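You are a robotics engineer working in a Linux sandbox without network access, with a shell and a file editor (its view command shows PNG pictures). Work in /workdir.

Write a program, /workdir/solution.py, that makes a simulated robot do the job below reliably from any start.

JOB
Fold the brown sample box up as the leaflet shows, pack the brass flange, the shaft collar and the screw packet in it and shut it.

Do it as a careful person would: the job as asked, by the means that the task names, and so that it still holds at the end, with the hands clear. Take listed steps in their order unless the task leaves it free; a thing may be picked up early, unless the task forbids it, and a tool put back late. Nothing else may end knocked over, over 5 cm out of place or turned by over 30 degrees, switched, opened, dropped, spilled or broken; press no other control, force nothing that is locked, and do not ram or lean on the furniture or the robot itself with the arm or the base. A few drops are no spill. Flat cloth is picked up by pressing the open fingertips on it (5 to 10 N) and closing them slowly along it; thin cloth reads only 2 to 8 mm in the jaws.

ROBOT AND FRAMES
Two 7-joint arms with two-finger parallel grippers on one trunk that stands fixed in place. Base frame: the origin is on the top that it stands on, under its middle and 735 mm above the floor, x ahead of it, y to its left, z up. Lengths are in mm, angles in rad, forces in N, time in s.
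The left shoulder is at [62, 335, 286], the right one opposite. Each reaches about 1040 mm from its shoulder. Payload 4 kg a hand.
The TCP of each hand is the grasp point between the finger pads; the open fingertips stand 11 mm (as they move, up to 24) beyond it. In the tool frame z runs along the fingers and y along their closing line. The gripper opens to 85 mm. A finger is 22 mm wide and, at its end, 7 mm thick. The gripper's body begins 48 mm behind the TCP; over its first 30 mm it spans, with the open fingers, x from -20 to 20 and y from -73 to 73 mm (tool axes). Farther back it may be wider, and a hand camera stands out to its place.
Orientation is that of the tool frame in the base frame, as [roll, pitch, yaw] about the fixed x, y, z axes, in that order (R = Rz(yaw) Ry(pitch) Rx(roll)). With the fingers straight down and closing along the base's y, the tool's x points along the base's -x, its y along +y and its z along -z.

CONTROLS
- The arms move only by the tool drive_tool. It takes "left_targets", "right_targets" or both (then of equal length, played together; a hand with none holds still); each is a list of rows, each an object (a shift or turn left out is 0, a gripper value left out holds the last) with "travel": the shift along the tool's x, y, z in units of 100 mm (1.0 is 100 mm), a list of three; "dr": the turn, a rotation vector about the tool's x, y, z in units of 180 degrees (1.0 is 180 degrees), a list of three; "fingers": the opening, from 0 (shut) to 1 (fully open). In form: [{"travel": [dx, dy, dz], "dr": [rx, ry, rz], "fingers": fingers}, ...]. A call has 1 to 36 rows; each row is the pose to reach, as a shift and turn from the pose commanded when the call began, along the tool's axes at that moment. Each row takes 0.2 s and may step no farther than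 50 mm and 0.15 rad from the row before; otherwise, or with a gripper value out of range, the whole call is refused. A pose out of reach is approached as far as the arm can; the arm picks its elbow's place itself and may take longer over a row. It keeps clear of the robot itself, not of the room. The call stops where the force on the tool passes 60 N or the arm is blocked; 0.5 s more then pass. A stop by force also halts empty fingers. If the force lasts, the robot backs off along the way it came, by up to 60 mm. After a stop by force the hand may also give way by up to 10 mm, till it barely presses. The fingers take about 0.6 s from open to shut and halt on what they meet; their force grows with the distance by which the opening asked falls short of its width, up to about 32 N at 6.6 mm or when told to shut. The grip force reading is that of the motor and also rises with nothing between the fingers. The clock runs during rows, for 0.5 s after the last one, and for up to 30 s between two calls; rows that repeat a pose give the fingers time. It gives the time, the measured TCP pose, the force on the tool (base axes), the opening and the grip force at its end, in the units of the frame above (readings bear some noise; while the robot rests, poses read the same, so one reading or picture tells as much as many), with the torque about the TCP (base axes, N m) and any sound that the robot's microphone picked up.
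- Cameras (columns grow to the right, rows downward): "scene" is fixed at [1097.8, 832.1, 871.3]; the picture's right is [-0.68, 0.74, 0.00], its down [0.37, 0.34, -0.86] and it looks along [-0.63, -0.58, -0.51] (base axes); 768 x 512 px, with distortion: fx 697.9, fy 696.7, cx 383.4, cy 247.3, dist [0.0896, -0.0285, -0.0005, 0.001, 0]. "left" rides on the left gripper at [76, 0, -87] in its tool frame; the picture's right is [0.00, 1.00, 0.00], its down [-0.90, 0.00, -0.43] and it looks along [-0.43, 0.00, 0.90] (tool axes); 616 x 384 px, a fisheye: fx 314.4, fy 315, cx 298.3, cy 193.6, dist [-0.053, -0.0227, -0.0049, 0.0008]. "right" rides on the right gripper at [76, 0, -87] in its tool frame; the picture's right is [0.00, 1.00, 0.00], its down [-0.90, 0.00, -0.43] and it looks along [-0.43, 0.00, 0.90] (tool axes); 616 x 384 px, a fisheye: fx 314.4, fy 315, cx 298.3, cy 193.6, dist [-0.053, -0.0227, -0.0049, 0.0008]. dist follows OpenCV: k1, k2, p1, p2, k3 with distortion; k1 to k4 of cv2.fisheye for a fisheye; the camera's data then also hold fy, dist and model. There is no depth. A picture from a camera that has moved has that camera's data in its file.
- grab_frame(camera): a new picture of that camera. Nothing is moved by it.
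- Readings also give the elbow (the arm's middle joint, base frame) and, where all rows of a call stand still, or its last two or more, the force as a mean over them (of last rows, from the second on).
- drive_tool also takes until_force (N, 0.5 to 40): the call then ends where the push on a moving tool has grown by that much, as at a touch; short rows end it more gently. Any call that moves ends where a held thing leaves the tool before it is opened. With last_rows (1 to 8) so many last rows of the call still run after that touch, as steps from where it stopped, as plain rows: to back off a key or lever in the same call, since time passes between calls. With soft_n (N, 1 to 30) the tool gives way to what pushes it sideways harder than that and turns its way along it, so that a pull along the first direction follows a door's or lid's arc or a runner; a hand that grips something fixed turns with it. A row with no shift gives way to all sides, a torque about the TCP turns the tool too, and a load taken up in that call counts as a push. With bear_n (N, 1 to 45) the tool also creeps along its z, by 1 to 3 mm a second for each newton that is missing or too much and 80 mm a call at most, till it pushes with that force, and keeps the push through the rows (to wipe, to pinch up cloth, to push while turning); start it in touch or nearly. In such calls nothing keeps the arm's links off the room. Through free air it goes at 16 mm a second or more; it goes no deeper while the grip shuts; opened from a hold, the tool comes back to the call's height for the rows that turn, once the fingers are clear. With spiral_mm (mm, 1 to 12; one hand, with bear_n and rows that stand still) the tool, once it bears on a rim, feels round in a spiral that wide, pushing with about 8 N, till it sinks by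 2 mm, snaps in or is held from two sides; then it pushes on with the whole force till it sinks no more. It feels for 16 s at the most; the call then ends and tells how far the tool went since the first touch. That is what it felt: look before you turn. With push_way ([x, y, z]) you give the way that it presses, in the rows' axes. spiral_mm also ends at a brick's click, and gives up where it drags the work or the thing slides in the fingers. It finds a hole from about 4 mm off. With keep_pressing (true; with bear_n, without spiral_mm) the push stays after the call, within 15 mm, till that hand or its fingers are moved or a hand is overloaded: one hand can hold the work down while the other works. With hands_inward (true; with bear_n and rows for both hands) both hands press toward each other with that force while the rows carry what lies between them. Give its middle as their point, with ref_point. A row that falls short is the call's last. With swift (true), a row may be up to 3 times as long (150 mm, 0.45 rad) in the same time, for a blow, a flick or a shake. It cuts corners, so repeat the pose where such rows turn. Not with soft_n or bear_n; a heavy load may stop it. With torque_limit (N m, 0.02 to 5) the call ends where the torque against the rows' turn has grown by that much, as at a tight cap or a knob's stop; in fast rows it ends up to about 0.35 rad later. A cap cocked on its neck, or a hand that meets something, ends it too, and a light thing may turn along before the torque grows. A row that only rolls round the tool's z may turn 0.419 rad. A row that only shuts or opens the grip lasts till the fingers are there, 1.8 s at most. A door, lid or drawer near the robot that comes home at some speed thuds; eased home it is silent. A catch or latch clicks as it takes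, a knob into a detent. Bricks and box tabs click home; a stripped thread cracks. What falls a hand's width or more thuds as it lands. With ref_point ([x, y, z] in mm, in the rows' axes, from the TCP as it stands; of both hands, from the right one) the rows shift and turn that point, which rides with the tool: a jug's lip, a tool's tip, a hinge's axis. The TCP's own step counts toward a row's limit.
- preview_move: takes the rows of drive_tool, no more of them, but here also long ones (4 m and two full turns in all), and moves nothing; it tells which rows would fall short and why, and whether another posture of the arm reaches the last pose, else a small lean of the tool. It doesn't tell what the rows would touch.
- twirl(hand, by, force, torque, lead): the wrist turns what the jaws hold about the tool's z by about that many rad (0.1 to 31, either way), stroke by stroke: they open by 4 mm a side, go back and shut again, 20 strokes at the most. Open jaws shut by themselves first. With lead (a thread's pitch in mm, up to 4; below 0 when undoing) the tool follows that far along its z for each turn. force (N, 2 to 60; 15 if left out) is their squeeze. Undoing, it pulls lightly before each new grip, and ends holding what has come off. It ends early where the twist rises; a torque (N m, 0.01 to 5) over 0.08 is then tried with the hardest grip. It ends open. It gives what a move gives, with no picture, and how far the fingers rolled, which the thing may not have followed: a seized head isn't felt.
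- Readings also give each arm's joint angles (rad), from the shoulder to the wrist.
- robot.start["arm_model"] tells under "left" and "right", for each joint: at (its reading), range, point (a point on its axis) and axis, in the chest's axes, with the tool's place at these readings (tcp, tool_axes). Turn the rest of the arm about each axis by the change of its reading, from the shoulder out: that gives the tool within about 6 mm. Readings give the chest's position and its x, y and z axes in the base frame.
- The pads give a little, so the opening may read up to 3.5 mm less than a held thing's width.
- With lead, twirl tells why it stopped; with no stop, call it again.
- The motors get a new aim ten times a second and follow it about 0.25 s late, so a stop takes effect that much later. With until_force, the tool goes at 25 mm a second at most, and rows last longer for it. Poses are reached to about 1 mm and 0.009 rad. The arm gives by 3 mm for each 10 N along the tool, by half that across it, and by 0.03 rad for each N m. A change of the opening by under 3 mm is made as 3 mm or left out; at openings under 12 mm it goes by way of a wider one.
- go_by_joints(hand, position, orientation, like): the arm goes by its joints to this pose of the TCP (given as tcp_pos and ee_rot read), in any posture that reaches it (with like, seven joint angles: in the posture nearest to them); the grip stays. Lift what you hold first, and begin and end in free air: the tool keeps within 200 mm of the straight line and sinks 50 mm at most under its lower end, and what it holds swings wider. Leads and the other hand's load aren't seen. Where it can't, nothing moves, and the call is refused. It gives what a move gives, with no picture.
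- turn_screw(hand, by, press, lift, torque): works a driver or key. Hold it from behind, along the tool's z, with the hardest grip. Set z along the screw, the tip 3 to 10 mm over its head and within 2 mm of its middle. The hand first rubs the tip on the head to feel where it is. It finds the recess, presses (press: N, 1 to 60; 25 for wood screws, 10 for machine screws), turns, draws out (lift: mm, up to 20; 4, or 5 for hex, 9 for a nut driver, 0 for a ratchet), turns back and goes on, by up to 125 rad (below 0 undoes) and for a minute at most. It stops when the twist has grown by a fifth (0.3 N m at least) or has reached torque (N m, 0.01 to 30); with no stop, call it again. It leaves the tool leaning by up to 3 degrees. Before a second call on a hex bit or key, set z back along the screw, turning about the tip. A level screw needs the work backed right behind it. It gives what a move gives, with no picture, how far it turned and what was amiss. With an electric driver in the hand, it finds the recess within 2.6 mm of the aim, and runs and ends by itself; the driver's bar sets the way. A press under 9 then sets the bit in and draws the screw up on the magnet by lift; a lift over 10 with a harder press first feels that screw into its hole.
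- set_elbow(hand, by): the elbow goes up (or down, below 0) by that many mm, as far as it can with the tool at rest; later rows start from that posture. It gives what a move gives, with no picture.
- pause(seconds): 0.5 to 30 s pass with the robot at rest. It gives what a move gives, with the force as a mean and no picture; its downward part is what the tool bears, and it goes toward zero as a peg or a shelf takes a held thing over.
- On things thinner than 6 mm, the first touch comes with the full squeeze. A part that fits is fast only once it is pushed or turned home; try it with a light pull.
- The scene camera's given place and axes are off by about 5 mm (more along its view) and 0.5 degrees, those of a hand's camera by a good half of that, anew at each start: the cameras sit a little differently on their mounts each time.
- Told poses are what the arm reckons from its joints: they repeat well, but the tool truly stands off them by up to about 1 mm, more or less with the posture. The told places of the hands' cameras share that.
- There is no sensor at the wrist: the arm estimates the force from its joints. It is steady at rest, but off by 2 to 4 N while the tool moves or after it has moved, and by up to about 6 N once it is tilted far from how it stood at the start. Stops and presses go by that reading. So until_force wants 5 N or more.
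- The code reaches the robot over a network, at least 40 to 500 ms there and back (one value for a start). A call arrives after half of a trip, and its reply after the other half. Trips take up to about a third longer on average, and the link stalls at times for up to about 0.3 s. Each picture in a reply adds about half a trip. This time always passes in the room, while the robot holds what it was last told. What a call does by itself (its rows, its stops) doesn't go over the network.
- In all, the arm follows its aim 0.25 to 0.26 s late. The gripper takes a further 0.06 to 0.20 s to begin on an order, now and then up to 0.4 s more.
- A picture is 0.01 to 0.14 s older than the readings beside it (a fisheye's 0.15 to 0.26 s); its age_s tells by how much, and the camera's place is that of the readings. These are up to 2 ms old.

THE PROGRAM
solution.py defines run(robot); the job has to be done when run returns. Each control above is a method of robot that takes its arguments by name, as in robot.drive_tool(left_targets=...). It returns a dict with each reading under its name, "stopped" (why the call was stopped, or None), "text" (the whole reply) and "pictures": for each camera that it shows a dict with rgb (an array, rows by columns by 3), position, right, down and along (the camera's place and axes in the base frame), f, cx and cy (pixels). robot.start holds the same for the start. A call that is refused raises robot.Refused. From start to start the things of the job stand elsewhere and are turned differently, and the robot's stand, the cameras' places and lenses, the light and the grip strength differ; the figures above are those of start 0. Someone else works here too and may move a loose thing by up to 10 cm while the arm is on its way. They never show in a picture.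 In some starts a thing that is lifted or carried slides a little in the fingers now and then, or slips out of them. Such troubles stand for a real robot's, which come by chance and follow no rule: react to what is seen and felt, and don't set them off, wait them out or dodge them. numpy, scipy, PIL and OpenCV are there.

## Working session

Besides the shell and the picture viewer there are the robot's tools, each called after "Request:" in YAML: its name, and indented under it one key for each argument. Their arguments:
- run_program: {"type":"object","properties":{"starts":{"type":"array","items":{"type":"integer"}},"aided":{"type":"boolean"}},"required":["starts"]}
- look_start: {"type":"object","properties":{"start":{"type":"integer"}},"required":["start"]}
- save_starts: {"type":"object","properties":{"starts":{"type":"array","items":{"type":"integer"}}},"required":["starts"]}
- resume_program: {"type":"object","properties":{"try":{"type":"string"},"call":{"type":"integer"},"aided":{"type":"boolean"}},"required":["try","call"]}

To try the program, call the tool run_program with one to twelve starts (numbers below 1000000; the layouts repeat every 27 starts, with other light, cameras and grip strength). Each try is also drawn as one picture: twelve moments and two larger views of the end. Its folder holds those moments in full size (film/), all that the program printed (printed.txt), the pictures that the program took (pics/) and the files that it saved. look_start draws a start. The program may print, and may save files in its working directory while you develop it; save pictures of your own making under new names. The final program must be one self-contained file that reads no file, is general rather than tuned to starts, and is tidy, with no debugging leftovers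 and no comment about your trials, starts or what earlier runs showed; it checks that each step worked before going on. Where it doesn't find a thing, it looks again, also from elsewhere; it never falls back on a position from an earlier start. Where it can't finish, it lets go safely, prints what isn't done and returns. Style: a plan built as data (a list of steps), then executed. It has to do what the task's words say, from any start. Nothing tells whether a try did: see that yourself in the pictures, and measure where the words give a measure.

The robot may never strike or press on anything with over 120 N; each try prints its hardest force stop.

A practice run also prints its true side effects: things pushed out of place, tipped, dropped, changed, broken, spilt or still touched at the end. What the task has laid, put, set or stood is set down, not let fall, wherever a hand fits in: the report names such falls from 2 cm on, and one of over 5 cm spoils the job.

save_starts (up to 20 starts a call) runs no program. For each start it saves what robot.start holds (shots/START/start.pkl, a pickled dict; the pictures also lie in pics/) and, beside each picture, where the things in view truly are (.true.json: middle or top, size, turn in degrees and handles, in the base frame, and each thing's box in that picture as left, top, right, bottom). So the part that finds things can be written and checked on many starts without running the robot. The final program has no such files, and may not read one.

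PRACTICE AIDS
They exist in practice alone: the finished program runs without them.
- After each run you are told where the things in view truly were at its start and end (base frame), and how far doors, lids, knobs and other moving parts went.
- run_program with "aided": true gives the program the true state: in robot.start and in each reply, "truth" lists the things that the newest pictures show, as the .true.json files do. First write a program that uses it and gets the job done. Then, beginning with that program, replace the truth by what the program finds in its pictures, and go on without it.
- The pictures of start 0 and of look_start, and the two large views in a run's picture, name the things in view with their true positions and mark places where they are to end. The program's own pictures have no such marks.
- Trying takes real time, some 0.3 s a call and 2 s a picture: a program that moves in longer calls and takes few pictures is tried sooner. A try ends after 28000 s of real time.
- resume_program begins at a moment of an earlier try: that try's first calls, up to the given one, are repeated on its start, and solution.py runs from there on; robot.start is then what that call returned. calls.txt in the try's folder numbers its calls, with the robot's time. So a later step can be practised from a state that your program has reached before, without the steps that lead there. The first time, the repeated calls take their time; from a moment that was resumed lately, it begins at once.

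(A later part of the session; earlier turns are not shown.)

```bash
cd /workdir; cat src/f_room.py src/g_plan.py
```

```text
# ---------------------------------------------------------------------------------- the room

CELL = 5
FREE_AIR = 80.0  # fingertips this high bear on nothing, so the hand is where it was told to be
FARTHEST, TALLEST = 500.0, 275.0  # no hand goes farther ahead; no thing on the table is taller


def disc(diameter):
    return cv2.getStructuringElement(cv2.MORPH_ELLIPSE, (diameter // CELL | 1,) * 2)


def distance_to(mask):
    """Distance from each cell to the masked ones, below 0 within them."""
    if not mask.any():
        return np.full(mask.shape, 999.0)
    return (ndimage.distance_transform_edt(mask == 0) - ndimage.distance_transform_edt(mask)) * CELL


class Room:
    """The table, the robot's fixed parts and whatever stands tall, as maps of distances."""

    def __init__(self):
        self.cells = at_height(table_cells(CELL), 0)
        self.heights = np.arange(0, 500, CELL, dtype="f4")
        self.table = self.tall = np.full(self.cells.shape[:2], 999.0)
        self.field = (FARTHEST - self.cells[..., :1] + 0 * self.heights).astype("f4")
        for *centre, radius in ROBOT:
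            level = (norm(self.cells[..., :2] - centre[:2])[..., None]**2).astype("f4")
            np.minimum(self.field, np.sqrt(level + (self.heights - centre[2])**2) - radius, out=self.field)

    def learn(self, views, blank):
        """Map the table round the flat blank. What hides much of it from every side stands tall."""
        bare = self.mask(box_points({}), [blank])
        bare = cv2.morphologyEx(bare, cv2.MORPH_CLOSE, disc(130))
        for view in views:
            bare |= cv2.morphologyEx(is_table(view.colours(self.cells)).astype("u1"), cv2.MORPH_OPEN, disc(25))
        labels = ndimage.label(bare)[0]
        top = np.argwhere(labels == self.read(labels, placed([(0, 0, 0)], blank)))
        table = cv2.fillConvexPoly(np.zeros_like(bare), cv2.convexHull(top[:, ::-1].astype("i4")), 1)
        hidden = (bare == 0) & (table > 0) & (self.field[..., 0] > 25)
        self.table = -distance_to(table)
        self.tall = distance_to(cv2.morphologyEx(hidden.astype("u1"), cv2.MORPH_OPEN, disc(90)))
        beside, above = self.tall[..., None].astype("f4"), self.heights - TALLEST
        self.field = np.minimum(self.field, np.maximum(beside, above))
        self.tall = np.minimum(self.tall, FARTHEST - self.cells[..., 0])

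    def index(self, points, shape):
        corner = self.cells[0, 0]
        return tuple(np.clip(((points[..., k] - corner[k]) / CELL + 0.5).astype(int), 0, size - 1)
                     for k, size in enumerate(shape))

    def read(self, chart, points):
        return chart[self.index(points, chart.shape)]

    def mask(self, points, places):
        """The cells that these box-frame points cover at any of the places."""
        mask = np.zeros(self.cells.shape[:2], "u1")
        mask[self.index(placed(points, places), mask.shape)] = 1
        return mask

    def margin(self, hand, poses, places):
        """For each place: the least leeway of the hand at these poses, in reach and in the room."""
        frames = thinned(np.array([np.r_[wrist_of(p), 150 * p.R[:, 0], 150 * p.R[:, 2]] for p in poses]), 24)
        balls = thinned(np.vstack([hand_balls(pose) for pose in poses]), 14)
        wrists, turns = placed(frames[:, :3], places), places * (0, 0, 1)
        margin = reach_margin(hand, wrists, placed(frames[:, 3:6] / 150, turns),
                              placed(frames[:, 6:] / 150, turns)).min(1)
        for some in (balls[first::4] for first in range(4)):
            live = margin > -20
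            gaps = self.read(self.field, placed(some[:, :3], places[live])) - some[:, 3]
            margin[live] = np.minimum(margin[live], gaps.min(1))
        along = forearm_of(hand, wrists[live])[0]
        gaps = [self.read(self.field, wrists[live] - along * back).min(1) - LINK for back in (80, 160, 240)]
        margin[live] = np.min([margin[live], *gaps], 0)
        return margin


def thinned(rows, spacing):
    return rows[np.unique((rows / spacing).round(), axis=0, return_index=True)[1]]


# ------------------------------------------------------------------------------------ moving

class Arms:
    """Moves the hands and keeps track of what they were last told."""

    def __init__(self, robot, room):
        self.robot, self.room, self.reply = robot, room, robot.start
        self.told = {hand: self.measured(hand) for hand in HANDS}
        self.dice = np.random.default_rng(0)
        self.things = np.array([(0, 0, -999.0, 0)])  # balls over the box and the items
        self.load = {hand: np.zeros((0, 4)) for hand in HANDS}  # balls over what it holds, tool frame

    def measured(self, hand):
        axes = Rotation.from_euler("xyz", self.reply[hand + "_ee_rot"]).as_matrix()
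        gap = float(np.clip(self.reply[hand + "_opening"], 0, 85))
        return Pose(np.array(self.reply[hand + "_tcp_pos"], float), axes, gap)

    def call(self, control, **arguments):
        try:
            self.reply = getattr(self.robot, control)(**arguments)
        except self.robot.Refused as refusal:
            raise Trouble(f"{control} was refused: {refusal}")

    def move(self, hand, poses, step=46.0, **options):
        """Straight lines through the poses, in rows of at most step mm."""
        rows, last = [], self.told[hand]
        for pose in poses:
            spin = Rotation.from_matrix(last.R.T @ pose.R).as_rotvec(degrees=True)
            count = int(np.ceil(max(norm(pose.p - last.p) / step, norm(spin) / 8.5, 1) - 1e-6))
            for part in np.arange(1, count + 1) / count:
                rows.append(Pose(last.p + (pose.p - last.p) * part, last.R @ turn(spin * part), pose.gap))
            last = pose
        if rows:
            self.move(hand, rows[self.drive(hand, rows[:36], options):], step, **options)

    def drive(self, hand, rows, options):
        """One call; gives the number of rows done. Card that slides out of the fingers is no fault."""
        start = self.told[hand]
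        targets = [{"travel": (start.R.T @ (row.p - start.p) / 100).tolist(),
                    "dr": (Rotation.from_matrix(start.R.T @ row.R).as_rotvec() / np.pi).tolist(),
                    "fingers": float(np.clip(row.gap / 85, 0, 1))} for row in rows]
        self.call("drive_tool", **{hand + "_targets": targets}, **options)
        reached, stopped = self.measured(hand)._replace(gap=rows[-1].gap), self.reply["stopped"]
        drifted = tip_of(reached)[2] > FREE_AIR and norm(reached.p - rows[-1].p) > 1
        astray = stopped or drifted or "bear_n" in options or "short by" in self.reply["text"]
        self.told[hand] = reached if astray else rows[-1]
        if stopped and "left the tool" in stopped and not len(self.load[hand]):
            return int(re.search(r"row (\d+)", stopped)[1]) - 1
        if stopped and "until_force" not in options:
            raise Trouble(f"the {hand} hand was stopped: {stopped}")
        return len(rows)

    def grip(self, hand, gap):
        self.move(hand, [self.told[hand]._replace(gap=gap)])
        return self.reply[hand + "_opening"]

    def press(self, hand, force):
        """Bear straight down and keep that push until this hand is moved."""
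        pose = self.told[hand]
        self.move(hand, [pose] * 6, bear_n=force, keep_pressing=True, push_way=(pose.R.T @ -UP).tolist())

    def set_down(self, hand, depth):
        """Lower the load by depth, or until it touches, and let go of it."""
        self.move(hand, [raised(self.told[hand], -depth)], step=4, until_force=12)
        self.load[hand] = np.zeros((0, 4))
        self.move(hand, [self.told[hand]._replace(gap=min(self.measured(hand).gap + 9, 85))] * 3)

    def wait(self, seconds):
        self.call("pause", seconds=seconds)

    def picture(self, camera):
        return self.robot.grab_frame(camera=camera)["pictures"][camera]

    def balls(self, hand, pose=None):
        pose = pose or self.told[hand]
        load = self.load[hand]
        return np.r_[arm_balls(hand, pose), np.c_[pose.p + load[:, :3] @ pose.R.T, load[:, 3]]]

    def leeway(self, hand, poses):
        """Least distances along the poses: from the arm's limits, the room, the things, the other arm."""
        balls = np.vstack([self.balls(hand, pose) for pose in poses])
        frames = np.array([(wrist_of(pose), pose.R[:, 0], pose.R[:, 2]) for pose in poses])
        low = balls[balls[:, 2] <= max(balls[:, 2].min(), self.things[:, 2].max() + 60)]
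        off_base = balls[norm(balls[:, :2] - SHOULDER[hand][:2]) > 130 * (balls[:, 3] == LINK)]
        return np.array([reach_margin(hand, *frames.swapaxes(0, 1)).min(),
                         (self.room.read(self.room.field, off_base) - off_base[:, 3]).min(),
                         ball_gap(low, self.things), ball_gap(balls, self.balls(OTHER[hand]))])

    def route(self, hand, goals):
        """Poses to one of the goals that are as clear of everything as the ends are, or None.

        Where the straight way is barred, trees of paths grow from both ends until they meet.
        """
        start = self.told[hand]
        needed = np.min([self.leeway(hand, [start]), self.leeway(hand, goals), (6, 12, 10, 20)], 0) - 2
        if self.leeway(hand, goals)[3] < -5:
            return None

        def clear(poses):
            return (self.leeway(hand, poses) >= needed).all()

        def grow(tree, target, most=None):
            offsets = (np.array([numbers for numbers, _ in tree]) - posture(hand, target)) * (1, 1, 1, 2, 4, 4)
            path = tree[np.argmin(norm(offsets))][1]
            for pose in takewhile(lambda pose: clear([pose]), glide(hand, path[-1], target)[:most]):
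                path = path + [pose]
                tree.append((posture(hand, pose), path))
            return path

        def straightened(path):
            cuts = ((k, glide(hand, path[0], path[k])) for k in range(len(path) - 1, 0, -1))
            k, poses = next((k, poses) for k, poses in cuts if k == 1 or clear(poses))
            return poses + (straightened(path[k:]) if k < len(path) - 1 else [])

        for poses in (glide(hand, start, goal) for goal in goals[:20]):
            if clear(poses):
                return poses
        ahead, back = ([(posture(hand, pose), [pose]) for pose in roots] for roots in ([start], goals))
        for count, numbers in enumerate(self.postures(hand, goals[0])):
            first, second = (ahead, back) if count % 2 else (back, ahead)
            there = grow(first, posed(hand, numbers, goals[0].gap), 3)
            met = grow(second, there[-1])
            if met[-1] is there[-1]:
                path = there + met[-2::-1]
                return straightened(path if first is ahead else path[::-1])
        return None

    def postures(self, hand, goal):
        """Random postures to steer by. A load stays level, and low for as long as there is hope."""
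        lowest = min(self.told[hand].p[2], goal.p[2])
        numbers = self.dice.uniform((-250, -650, lowest, -150, -25, -25), (500, 650, OVERHEAD + 20, 150, 25, 25),
                                    (600, 6))
        if len(self.load[hand]):
            numbers[:, 4:] = posture(hand, goal)[4:]
            numbers[:400, 2] = lowest + np.repeat((0, 30), 200)
        return numbers

    def travel(self, hand, goal):
        """Through free air to goal. The other hand steps aside if it is in the way."""
        self.make_room(hand, [goal], 0)
        direct = glide(hand, self.told[hand], goal)
        if self.leeway(hand, direct)[3] < -60:
            self.make_room(hand, direct, 20)
        route = self.route(hand, [goal])
        if not route:
            self.make_room(hand, direct, 150)
            route = self.route(hand, [goal])
        if not route:
            raise Trouble(f"no free way for the {hand} hand")
        self.move(hand, route)
        self.raise_elbow(hand)

    def make_room(self, hand, poses, gap):
        """Take the other hand aside if it is nearer than gap to these poses of this one."""
        other, busy = OTHER[hand], np.vstack([self.balls(hand, pose) for pose in poses])
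        now = self.told[other]
        if ball_gap(busy, self.balls(other)) >= gap:
            return
        rests = [upright(other, bearing * SIDE[other], z, np.clip(roll_of(other, now), -90, 90), radius)
                 for bearing, z, radius in product(range(-60, 61, 20), (150, OVERHEAD), (290, 380))]
        rests = [rest._replace(gap=now.gap) for rest in rests if self.leeway(other, [rest]).min() > 10]
        gaps = np.array([ball_gap(busy, self.balls(other, rest)) for rest in rests])
        rests = [rest for rest, apart in zip(rests, gaps) if apart >= min(gap + 60, gaps.max())]
        route = rests and self.route(other, sorted(rests, key=lambda rest: norm(rest.p - now.p)))
        self.move(other, route or [])

    def raise_elbow(self, hand):
        wrist = wrist_of(self.told[hand])
        if norm(wrist - FOREARM * forearm_of(hand, wrist)[0] - self.reply[hand + "_elbow"]) > 50:
            self.call("set_elbow", hand=hand, by=300)

    def unfold(self, hand):
        """From the start posture to the one that all strokes assume: elbow up and leaning forward."""
        pose = self.told[hand]
        self.move(hand, [raised(pose, max(0, OVERHEAD - pose.p[2]))])
        self.travel(hand, upright(hand, bearing_of(hand, pose), OVERHEAD, roll_of(hand, pose)))
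        self.travel(hand, upright(hand, 35 * SIDE[hand], OVERHEAD, 35 * SIDE[hand]))
        joints = self.reply[hand + "_joint angles"]
        if joints[1] < 0 or abs(joints[2]) > 0.3:
            self.call("go_by_joints", hand=hand, position=self.reply[hand + "_tcp_pos"],
                      orientation=self.reply[hand + "_ee_rot"], like=[-0.6, 0.1, 0, 1.7, 0, 1.3, -0.6])
            self.told[hand] = self.measured(hand)


# ------------------------------------------------------------------- where the box should lie

LATTICE = grid(np.arange(80, 321, 20), np.arange(-180, 181, 20), np.arange(-180, 180, 10))
PLACES = LATTICE.reshape(-1, 3)
PINCH_COST = 500.0  # taking hold of the box counts as much as sliding it this far
Slide = namedtuple("Slide", "hand grip places")  # no grip: the flat blank is dragged


def apart(a, b):
    """How far two places differ, about in mm at the box's rim."""
    return np.hypot(norm((a - b)[..., :2]), 2.5 * wrap((a - b)[..., 2]))


def nearest_place(place):
    return int(np.argmin(apart(PLACES, place)))


def shortfall(margin):
    """The cost of a margin: none when it is ample, steep when it is nearly or quite used up."""
    return 5 * np.maximum(16 - margin, 0)**2 + 3000 * (margin < 0)


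def pinches(angles):
    """Box-frame poses that take an upright side wall between the fingers."""
    return [tip(76 * s, 0, 26, aim(camera)) for side, s in (("right side", 1), ("left side", -1))
            if angles.get(side) for camera in (90, -90)]


def way_margins(room, ways, places):
    """For each way, each hand as the working one and each place: the least leeway of both arms."""
    known, margins = {}, np.zeros((len(ways), 2, len(places)))

    def margin_of(hand, poses):
        key = hand, np.array([np.r_[pose.p, pose.R[:, 0]] for pose in poses]).tobytes()
        if key not in known:
            known[key] = room.margin(hand, poses, places)
        return known[key]

    def arm_line(hand, poses, where):
        wrists = placed(thinned(np.array([wrist_of(pose) for pose in poses]), 70), where)[..., :2]
        return np.concatenate([SHOULDER[hand][:2] + (wrists - SHOULDER[hand][:2]) * part
                               for part in (0.55, 0.7, 0.85)], 1), wrists

    for (i, way), (j, worker) in product(enumerate(ways), enumerate(HANDS)):
        roles = (worker, poses_of(way, "work")), (OTHER[worker], poses_of(way, "hold"))
        borne = [tip_of(stroke.poses[-1]) for stroke in way if stroke.press or stroke.dwell]
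        margin = np.min([margin_of(*role) for role in roles]
                        + [room.read(room.table, placed(borne, places)).min(1) - 5], 0)
        live = margin > -20
        (line_a, wrists_a), (line_b, wrists_b) = (arm_line(*role, places[live]) for role in roles)
        for a, b in (line_a, line_b), (line_a, wrists_b), (wrists_a, line_b):
            margin[live] = np.minimum(margin[live], norm(a[:, :, None] - b[:, None]).min((1, 2)) - 100)
        margins[i, j] = margin
    return margins


def box_margin(room, angles, places):
    """How well the box lies at each place: on the table, and clear of all that stands there."""
    points = thinned(box_points(angles), 15)
    standing = placed(np.r_[points[points[:, 2] > 8], [(0, 0, 30)]], places)
    weight = placed([(0, 0, 0), (0, 50, 0)], places)
    return np.min([room.read(room.field, standing).min(1), room.read(room.table, weight).min(1) - 45,
                   room.read(room.tall, placed(points, places)).min(1)], 0)


class Planner:
    """Finds the places for all folds that need the least sliding, working back from the last fold."""

    def __init__(self, room, folds, place):
        self.room, self.costs, self.grips, self.onward = room, {}, {}, {}
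        later = self.work_back(folds, range(2, len(folds)), np.zeros(len(PLACES)))
        orders = folds, [folds[1], folds[0], *folds[2:]]  # either side wall may come first
        best = min(orders, key=lambda order: self.work_back(order, (0, 1), later)[nearest_place(place)])
        self.work_back(best, (0, 1), later)

    def work_back(self, folds, steps, cost):
        self.folds, self.before = folds, [{}]
        for fold in folds:
            self.before.append({**self.before[-1], **fold.angles})
        for k in reversed(steps):
            key = k, folds[k].name
            if key not in self.costs:
                self.costs[key] = shortfall(self.fold_margins(k, PLACES).max((0, 1)))
            cost = self.spread(k, cost + self.costs[key])
        return cost

    def fold_margins(self, k, places):
        stages = [part_way(*self.before[k:k + 2], part) for part in (0.3, 1)]
        lying = np.min([box_margin(self.room, angles, places) for angles in stages], 0)
        margins = np.tile(lying, (len(self.folds[k].ways), 2, 1))
        live = lying > -20
        margins[..., live] = np.minimum(way_margins(self.room, self.folds[k].ways, places[live]), lying[live])
        return margins

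    def spread(self, k, cost):
        """The cost of each place, if the box may first be slid from there to a cheaper one."""
        count, angles = len(PLACES), self.before[k]
        grips = self.grips[k] = list(product(HANDS, pinches(angles))) or [(None, None)]
        under_robot = self.room.read(self.room.field, placed(thinned(box_points(angles), 25), PLACES)).min(1)
        toll = 1 + shortfall(box_margin(self.room, angles, PLACES) + 6) / 100 + (under_robot < 0)
        nodes, goal = np.arange(count).reshape(LATTICE.shape[:3]), count * (len(grips) + 1)
        edges = [(np.full(count, goal), np.arange(count), cost + 1)]
        for layer, (hand, grip) in enumerate(grips, 1):
            margin = self.room.margin(hand, [grip._replace(gap=30)], PLACES) if grip else np.full(count, 99)
            free = np.flatnonzero(margin > 2)
            edges.append((free, free + layer * count, PINCH_COST / 2 + shortfall(margin[free]) / 4))
            for step in [step for step in product((-1, 0, 1), repeat=3) if step > (0, 0, 0)]:
                other = np.roll(nodes, step, (0, 1, 2)).ravel()[free]
                length = apart(PLACES[free], PLACES[other])
                ok = (margin[other] > 2) & (length < 40) & bool(grip or not step[2])
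                price = length * np.maximum(toll[free], toll[other]) * (1 if grip else 5)
                edges.append((free[ok] + layer * count, other[ok] + layer * count, price[ok]))
        a, b, price = (np.concatenate(part) for part in zip(*edges))
        graph = sparse.csr_matrix((price, (a, b)), (goal + 1,) * 2)
        total, self.onward[k] = dijkstra(graph, directed=False, indices=goal, return_predecessors=True)
        return total[:count]

    def slides(self, k, place):
        """The slides that take the box from place to where fold k is best made."""
        node, slides, last_layer = nearest_place(place), [], 0
        while self.onward[k][node] >= 0:
            layer, spot = divmod(node, len(PLACES))
            if layer and not last_layer:
                slides.append(Slide(*self.grips[k][layer - 1], []))
            if layer:
                slides[-1].places.append(PLACES[spot])
            node, last_layer = self.onward[k][node], layer
        return slides

    def nudge(self, k, place):
        """A slide to the nearest of the places that were weighed."""
        goal = PLACES[nearest_place(place)]
        return Slide(*max(self.grips[k], key=lambda option: option[1] is None or self.room.margin(
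            option[0], [option[1]], np.array([place, goal])).min()), [goal])

    def swept(self, steps, place):
        """Distance of each table cell from all that the box covers in these folds, and where it ends."""
        mask = self.room.mask(box_points(self.before[steps.start]), [place])
        for k in steps:
            places = [place] + [spot for slide in self.slides(k, place) for spot in slide.places]
            mask, place = mask | self.room.mask(box_points(self.before[k]), places), places[-1]
        return distance_to(mask), place
```

```bash
cd /workdir; cat src/h_job.py src/i_run.py
```

```text
# --------------------------------------------------------------------------------- the items

# In an item's frame the fingers close along y and the wrist leans toward x.
# widths: across y, and across x if that differs; slot: its place in the box frame
Item = namedtuple("Item", "widths radius slot most_lean")
ITEMS = {
    "brass flange": Item((28,), 22, (-41, 17, 0), 30),
    "shaft collar": Item((40,), 20, (42, 17, 180), 30),
    "screw packet": Item((55, 36), 30, (0, -24, 90), 20),
}
Grasp = namedtuple("Grasp", "hand pose width lean")
LIFT, OVER_WALL, HOVER = 15, 51, 80


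def grasps(item, most_lean, sides):
    """Ways to take an item, in its frame and with the fingers open; the most upright come first."""
    for lean, (side, width), hand, camera in product(range(0, most_lean + 1, 10), enumerate(item.widths[:sides]),
                                                     HANDS, (0, 180)):
        pose = tip(0, 0, 6 + 9 * sin(lean), aim(camera, 0, lean), gap=width)
        yield Grasp(hand, carried(pose, (0, 0, 90 * side))._replace(gap=width + 26), width, lean)


def item_balls(name, place, z=9):
    rim_points = heading(np.arange(0, 360, 45.0)) * (ITEMS[name].radius - 9)
    return np.c_[placed(rim_points + UP * z, place), np.full(8, 9.0)]


def within(inner, outer):
    """A place that is given in the frame of another place, in the base frame."""
    return np.r_[placed([(*inner[:2], 0)], outer)[0, :2], inner[2] + outer[2]]


# ----------------------------------------------------------------------------------- the job

class Job:
    def __init__(self, robot):
        self.room = Room()
        self.arms = Arms(robot, self.room)
        self.mounts = {camera: np.zeros(6) for camera in HANDS}
        self.place, self.angles, self.items, self.packed = None, {}, {}, []
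        self.overviews, self.planner = [], None

    # looking

    def view(self, camera):
        in_the_way = np.vstack([ROBOT] + [self.arms.balls(hand) for hand in HANDS])
        return View(camera, self.arms.picture(camera), self.mounts, in_the_way)

    def note_things(self, but=None):
        points = placed(box_points(self.angles, 12), self.place)
        balls = [item_balls(name, place) for name, place in self.items.items() if name != but]
        self.arms.things = np.vstack([np.c_[points, np.full(len(points), 2.0)], *balls])

    def look_at(self, hand, spot, bearing):
        """A view of a spot on the table, from as near to that bearing as the hand can go."""
        options = [carried(Pose(np.array([back, 0, z]), aim(0), 85.0), (*spot[:2], bearing + turned))
                   for turned, back, z in sorted(product(range(-180, 180, 20), (30, 80, 140), (165, 210, OVERHEAD)),
                                                 key=lambda o: abs(o[0]) + o[1] / 2 + o[2] / 2)]
        for pose in options:
            if self.arms.leeway(hand, [pose])[:3].min() > 12:
                self.arms.travel(hand, pose)
                return self.view(hand)
        raise Trouble(f"the {hand} hand finds no place to look from")

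    def look_round(self, attempt):
        return [self.look_at(hand, within((0, 30, 0), self.place), SIDE[hand] * (80, 20, 130)[attempt % 3])
                for hand in HANDS]

    def locate(self, views, old=None, new=None):
        """Find the box anew, if need be from other sides; gives how far off it was."""
        fit = fit_fold(views, self.place, self.angles, old, new or {})
        for attempt in range(4):
            if sound(fit):
                moved, self.place, self.angles = apart(fit.place, self.place), fit.place, fit.angles
                self.note_things()
                return moved
            views = self.look_round(attempt)
            place = search_box(views, fit.angles, self.place, 120, 40)
            fit = fit_fold(views, place, self.angles, old, new or {})
        raise Trouble("the box is not to be seen")

    def confirm(self, hand):
        edges = find_edges(self.view(hand), self.place, self.angles, 4)
        if len(edges.missed) > 10 + 0.3 * len(edges.panel):
            raise Trouble("the box has been moved")

    def find(self, name, views=()):
        """Find an item near where it was, else by looking there from other sides, else anywhere."""
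        for attempt in range(4):
            if name in self.items:
                cells = grid(*[np.arange(c - 150, c + 150, 2) for c in self.items[name][:2]])
                if attempt or not views:
                    hand = "left" if self.items[name][1] > 0 else "right"
                    views = [self.look_at(hand, self.items[name], SIDE[hand] * (0, 60, -60, 120)[attempt])]
            if attempt == 3 or name not in self.items:
                views, cells = views if attempt == 0 and views else self.overview(attempt), table_cells(2)
            found = find_item(name, views, cells)
            if found is not None:
                self.items[name] = found
                self.note_things()
                return found
        raise Trouble(f"the {name} is not to be seen")

    def overview(self, attempt):
        views = []
        for bearing, roll in (35, 35), (-30, 30 - 35 * attempt):
            for hand in HANDS:
                self.arms.travel(hand, upright(hand, SIDE[hand] * bearing, OVERHEAD, SIDE[hand] * roll))
                views.append(self.view(hand))
        return views

    # getting ready

    def unfold_arms(self):
        for hand in sorted(HANDS, key=lambda hand: SIDE[hand] * self.arms.told[hand].p[1]):
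            self.arms.unfold(hand)

    def survey(self):
        for attempt in range(3):
            self.overviews = self.overview(attempt)
            fit = fit_box(self.overviews, search_box(self.overviews[2:], {}, (180, 0, 0), 300, 180), {})
            if len(fit.found) > 100 and len(fit.missed) < 0.5 * len(fit.found):
                self.place = fit.place
                self.room.learn(self.overviews, self.place)
                for name in ITEMS:
                    self.find(name, self.overviews)
                return
        raise Trouble("the blank is not to be seen")

    def calibrate(self):
        """Learn from the flat blank how the hands' cameras sit on their mounts."""
        views = self.look_round(1) + self.look_round(0)
        self.place = fit_box(views[-2:], search_box(views[-2:], {}, self.place, 120, 40), {}).place
        views += [view for view in self.overviews if apart(fit_box([view], self.place, {}).place, self.place) < 12]
        fit = fit_box(views, self.place, {}, (10, 5, 3, 3), HANDS)
        if not sound(fit) or len(fit.missed) > 0.1 * len(fit.found):
            for mount in self.mounts.values():
                mount[:] = 0
            raise Trouble("the views of the blank disagree")
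        self.place = fit.place
        self.note_things()

    def lay_out(self):
        self.planner = Planner(self.room, FOLDS, self.place)

    # moving the box

    def bring(self, k):
        """Slide the box to where fold k can be made; gives the best way and the working hand."""
        for attempt in range(10):
            self.clear_table(k)
            margins = self.planner.fold_margins(k, self.place[None])[..., 0]
            slides = self.planner.slides(k, self.place)
            flat = not self.planner.before[k]
            if margins.max() > (8 if flat else 3) - attempt and (attempt or flat or not slides):
                ways = self.planner.folds[k].ways
                i, j = np.unravel_index(np.argmax(margins.clip(None, 14)), margins.shape)
                return ways[i], HANDS[j]
            for slide in slides or [self.planner.nudge(k, self.place)]:
                (self.slide if slide.grip else self.drag)(slide)
        raise Trouble("the box cannot be brought within reach")

    def slide(self, slide):
        """Pinch a side wall and slide the box along these places."""
        arms, hand, grip = self.arms, slide.hand, slide.grip
        above = raised(grip, HOVER)._replace(gap=36.0)
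        arms.travel(hand, carried(above, self.place))
        if self.locate([self.view(hand)]) > 8:
            raise Trouble("the box has been moved")
        path = [carried(grip, place) for place in slide.places]
        arms.make_room(hand, path, 130)
        arms.travel(hand, carried(above, self.place))
        arms.move(hand, [carried(raised(above, z - HOVER), self.place) for z in (30, 15, 0)])
        if arms.grip(hand, 0) > 9:
            raise Trouble("the fingers caught more than the side wall")
        arms.move(hand, path + path[-1:], step=30)
        self.place = slide.places[-1]
        arms.grip(hand, 26)
        arms.move(hand, [raised(arms.told[hand], HOVER)])
        self.note_things()
        self.locate(self.look_round(0))

    def drag(self, slide):
        """Draw the flat blank a stretch toward its goal with a fingertip, which slips about as far."""
        way = slide.places[-1][:2] - self.place[:2]
        stroke = np.r_[way * min(1.7, 110 / norm(way)), 0]
        spots = placed(at_height(grid(np.arange(-50, 51, 10), np.arange(-110, 211, 20)), 0).reshape(-1, 3), self.place)
        lever = spots - placed([(0, 35, 0)], self.place)
        cost = (np.abs(np.cross(lever, stroke)[:, 2]) - 0.15 * lever @ stroke) / norm(stroke)
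        starts = np.repeat(spots - stroke / 5, 12, 0) + np.outer(np.tile(np.arange(0, 360, 30), len(spots)), UP)
        options = []
        for hand, lean, camera in product(HANDS, (0, 20), (0, 180)):
            pose = tip(0, 0, CARD + 5 + 11 * sin(lean), aim(camera, 0, lean))
            margin = np.min([self.room.margin(hand, [pose, raised(pose, HOVER)], starts + stroke * part)
                             for part in (0, 0.5, 1)], 0)
            margin[self.room.read(self.room.table, at_height(starts + stroke, 0)) < 10] = -99
            total = np.repeat(cost, 12) + lean / 4 + shortfall(margin + 4)
            options.append((total.min(), hand, carried(pose, starts[np.argmin(total)])))
        _, hand, pose = min(options, key=lambda option: option[0])
        self.arms.make_room(hand, [pose, pose._replace(p=pose.p + stroke)], 30)
        self.arms.travel(hand, raised(pose, HOVER))
        self.arms.move(hand, [raised(pose, 15), pose])
        self.arms.press(hand, 10)
        down = self.arms.told[hand]
        self.arms.move(hand, [down._replace(p=down.p + stroke)], step=12, bear_n=10,
                       push_way=(down.R.T @ -UP).tolist())
        self.arms.move(hand, [raised(self.arms.told[hand], HOVER)])
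        views = self.look_round(0)
        self.place = search_box(views, {}, self.place + 0.6 * stroke, 80, 32)
        self.locate(views)

    # moving the items

    def picks(self, name, most_lean, sides):
        """Grasps that reach the item where it lies, each with the item's yaw that suits it best."""
        item, (x, y, yaw) = ITEMS[name], self.items[name]
        places = np.array([(x, y, yaw + a) for a in range(0, 360, 180 if len(item.widths) > 1 else 15)])
        self.note_things(but=name)
        things = self.arms.things[self.arms.things[:, 2] > 6]
        for grasp in grasps(item, most_lean, sides):
            margins = self.reach_of(grasp, places)
            for i in np.flatnonzero(margins > 0):
                margins[i] = min(margins[i], ball_gap(hand_balls(carried(grasp.pose, places[i])), things) + 8)
            if margins.max() > 5:
                yield grasp, places[np.argmax(margins)]

    def take(self, name, grasp, source):
        arms, hand, (x, y, yaw) = self.arms, grasp.hand, self.items[name]
        arms.travel(hand, carried(raised(grasp.pose, HOVER), source))
        found = self.find(name, [self.view(hand)])
        turned = wrap(2 * (found[2] - yaw)) / 2
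        if norm(found[:2] - (x, y)) > 12 or abs(turned) > 12:
            raise Trouble(f"the {name} has been moved")
        source = np.r_[found[:2], source[2] + turned]
        self.note_things(but=name)
        arms.travel(hand, carried(raised(grasp.pose, HOVER), source))
        arms.move(hand, [carried(raised(grasp.pose, z), source) for z in (30, 12, 4, 0)])
        if not -6 < arms.grip(hand, 0) - grasp.width < 4:
            raise Trouble(f"the {name} is not rightly in the fingers")
        pose, balls = arms.told[hand], item_balls(name, source)
        arms.load[hand] = np.c_[(balls[:, :3] - pose.p) @ pose.R, balls[:, 3]]
        arms.move(hand, [raised(pose, LIFT)])

    def carry_in(self, hand, down):
        """Bring the load to the tray just over the table, and lift it only to pass the wall."""
        arms = self.arms
        stops = [down._replace(p=down.p + heading(a) * r + UP * (LIFT - CARD))
                 for a, r in product(range(0, 360, 20), (80, 110, 140, 170))]
        for stop in sorted(stops, key=lambda stop: norm(stop.p - arms.told[hand].p) + 2 * norm(stop.p - down.p)):
            over = [raised(stop, OVER_WALL - LIFT), raised(down, OVER_WALL - CARD)]
            if arms.leeway(hand, [stop])[:3].min() > 10 and arms.leeway(hand, glide(hand, *over))[:2].min() > 0:
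                arms.make_room(hand, [stop, *over], 20)
                arms.travel(hand, stop)
                self.confirm(hand)
                return arms.move(hand, [over[0], *over, over[1], raised(down, 20), raised(down, LIFT)])
        raise Trouble("there is no way to the tray")

    def transfer(self, name, grasp, source, target, floor):
        arms, hand = self.arms, grasp.hand
        down = carried(raised(grasp.pose, floor), target)._replace(gap=0.0)
        self.take(name, grasp, source)
        try:
            if floor:
                self.carry_in(hand, down)
            else:
                arms.travel(hand, raised(down, LIFT))
        finally:
            self.items[name] = np.r_[tip_of(arms.told[hand])[:2], target[2]]
        if arms.measured(hand).gap < grasp.width - 8:
            raise Trouble(f"the {name} has slipped out")
        arms.set_down(hand, LIFT + 0.5)
        arms.move(hand, [raised(arms.told[hand], HOVER)])
        arms.grip(hand, grasp.pose.gap)
        if norm(self.find(name, [self.view(hand)])[:2] - target[:2]) > 12:
            raise Trouble(f"the {name} did not arrive")

    def reach_of(self, grasp, places):
        return self.room.margin(grasp.hand, [grasp.pose, raised(grasp.pose, HOVER)], places)

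    def effort(self, grasp, places):
        """Leaning, reaching across or back and having little leeway all count against a grasp."""
        return (3 * grasp.lean + 2 * np.maximum(0, -SIDE[grasp.hand] * places[:, 1])
                + 2 * np.maximum(0, 120 - places[:, 0]) + shortfall(self.reach_of(grasp, places) - 2))

    def park(self, name, swept, tray):
        """Move an item to a spot that the box will not cover and from which it can go into the tray."""
        item = ITEMS[name]
        free = (swept > item.radius + 48) & (self.room.table > 50) & (self.room.field[..., 2] > 55)
        for other in set(self.items) - {name}:
            free &= norm(self.room.cells[..., :2] - self.items[other][:2]) > 90
        cells = self.room.cells[::4, ::4][free[::4, ::4]]
        spots = (cells[:, None] + np.outer(np.arange(0, 360, 30), UP)).reshape(-1, 3)
        later = np.min([self.effort(grasp, spots) + self.effort(grasp, within(item.slot, tray)[None])
                        for grasp in grasps(item, item.most_lean, 1)], 0)
        options = []
        for grasp, source in self.picks(name, 50, 2):
            cost = (self.effort(grasp, source[None]) + norm(spots[:, :2] - source[:2]) / 2
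                    + self.effort(grasp, spots) + later)
            options += [(cost[i], grasp, source, spots[i]) for i in np.argsort(cost)[:60]]
        if not options:
            raise Trouble(f"the {name} is out of reach")

        def with_detour(option):
            cost, grasp, *ends = option
            way = glide(grasp.hand, *(carried(raised(grasp.pose, LIFT), end) for end in ends))
            return cost + 400 * (self.arms.leeway(grasp.hand, way)[:3].min() < 5)

        self.transfer(name, *min(sorted(options, key=lambda option: option[0])[:300], key=with_detour)[1:], 0)

    def clear_table(self, k):
        swept, tray = self.planner.swept(range(k, TRAY_FOLDS), self.place)
        for name in sorted(set(ITEMS) - set(self.packed), key=lambda name: -self.items[name][0]):
            if self.room.read(swept, at_height(self.items[name], 0)) < ITEMS[name].radius + 28:
                self.park(name, swept, tray)

    # the steps

    def fold(self, k):
        self.perform(*self.bring(k))
        self.judge(k)

    def perform(self, way, worker):
        arms = self.arms
        hands = {"hold": OTHER[worker], "work": worker}
        self.hover(hands, way)
        if self.locate([self.view(hand) for hand in HANDS]) > 8:
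            raise Trouble("the box has been moved")
        self.hover(hands, way)
        for stroke in way:
            arms.move(hands[stroke.role], [carried(pose, self.place) for pose in stroke.poses], stroke.step)
            if stroke.press:
                arms.press(hands[stroke.role], stroke.press)
            if stroke is way[0]:
                self.confirm(worker)
            if stroke.dwell:
                arms.wait(stroke.dwell)

    def hover(self, hands, way):
        goals = {hand: carried(poses_of(way, role)[0], self.place) for role, hand in hands.items()}
        for hand in [*goals] * 2:
            if norm(self.arms.told[hand].p - goals[hand].p) > 8 or norm(self.arms.told[hand].R[:, 0] - goals[hand].R[:, 0]) > 0.1:
                self.arms.travel(hand, goals[hand])
        if any(norm(self.arms.told[hand].p - goal.p) > 8 for hand, goal in goals.items()):
            raise Trouble("the hands are in each other's way")

    def judge(self, k):
        """See how far the creases of this fold have come."""
        fold = self.planner.folds[k]
        self.locate([self.view(hand) for hand in HANDS], self.planner.before[k], fold.angles)
        for name, least in fold.least.items():
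            if self.angles[name] < least:
                raise Trouble(f"the {name} stands at {self.angles[name]:.0f} degrees only")

    def pack(self, name):
        item = ITEMS[name]
        for _ in range(2):
            target = within(item.slot, self.place)
            options = [(self.effort(grasp, np.array([source, target])).sum(), grasp, source)
                       for grasp, source in self.picks(name, item.most_lean, 1)
                       if self.reach_of(grasp, target[None]) > 3]
            if options:
                self.transfer(name, *min(options, key=lambda option: option[0])[1:], target, CARD)
                return self.packed.append(name)
            self.park(name, *self.planner.swept(range(TRAY_FOLDS, TRAY_FOLDS), self.place))
        raise Trouble(f"no hand can take the {name} to its place")

    def let_go(self):
        """Set down or release whatever is held, and lift both hands clear; the pressing one last."""
        arms = self.arms
        for hand in sorted(HANDS, key=lambda hand: arms.reply[hand + "_wrist_force"][2]):
            pose = arms.told[hand] = arms.measured(hand)
            if len(arms.load[hand]) and pose.gap > 20:
                arms.told[hand] = pose._replace(gap=0.0)
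                arms.set_down(hand, tip_of(pose)[2] - 4)
            elif pose.gap > 2 and tip_of(pose)[2] < FREE_AIR:
                arms.grip(hand, min(85, pose.gap + 12))
            arms.load[hand] = np.zeros((0, 4))
            arms.move(hand, [raised(arms.told[hand], max(0, 120 - tip_of(pose)[2]))], step=20)

    def recover(self):
        """Let go, and see where everything is now."""
        self.let_go()
        if self.planner:
            self.locate(self.look_round(0))
            for name in ITEMS:
                self.find(name)


TRIES = 5
PLAN = [
    ("unfold the arms", Job.unfold_arms),
    ("find the blank and the items", Job.survey),
    ("check the cameras", Job.calibrate),
    ("choose where to fold", Job.lay_out),
    *[(f"fold the {FOLDS[k].name}", Job.fold, k) for k in range(TRAY_FOLDS)],
    *[(f"pack the {name}", Job.pack, name) for name in ITEMS],
    *[(f"fold the {FOLDS[k].name}", Job.fold, k) for k in range(TRAY_FOLDS, len(FOLDS))],
]


def attempt_step(job, what, step, *arguments):
    for attempt in range(TRIES):
        try:
            if attempt:
                job.recover()
            step(job, *arguments)
            return True
        except Trouble as trouble:
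            print(f"Trying to {what}: {trouble}.")
    return False


def run(robot):
    job = Job(robot)
    for number, entry in enumerate(PLAN):
        if not attempt_step(job, *entry):
            attempt_step(job, "let go", Job.let_go)
            print("Not done:", "; ".join(entry[0] for entry in PLAN[number:]))
            return
    print("The box is folded, packed and shut.")
```

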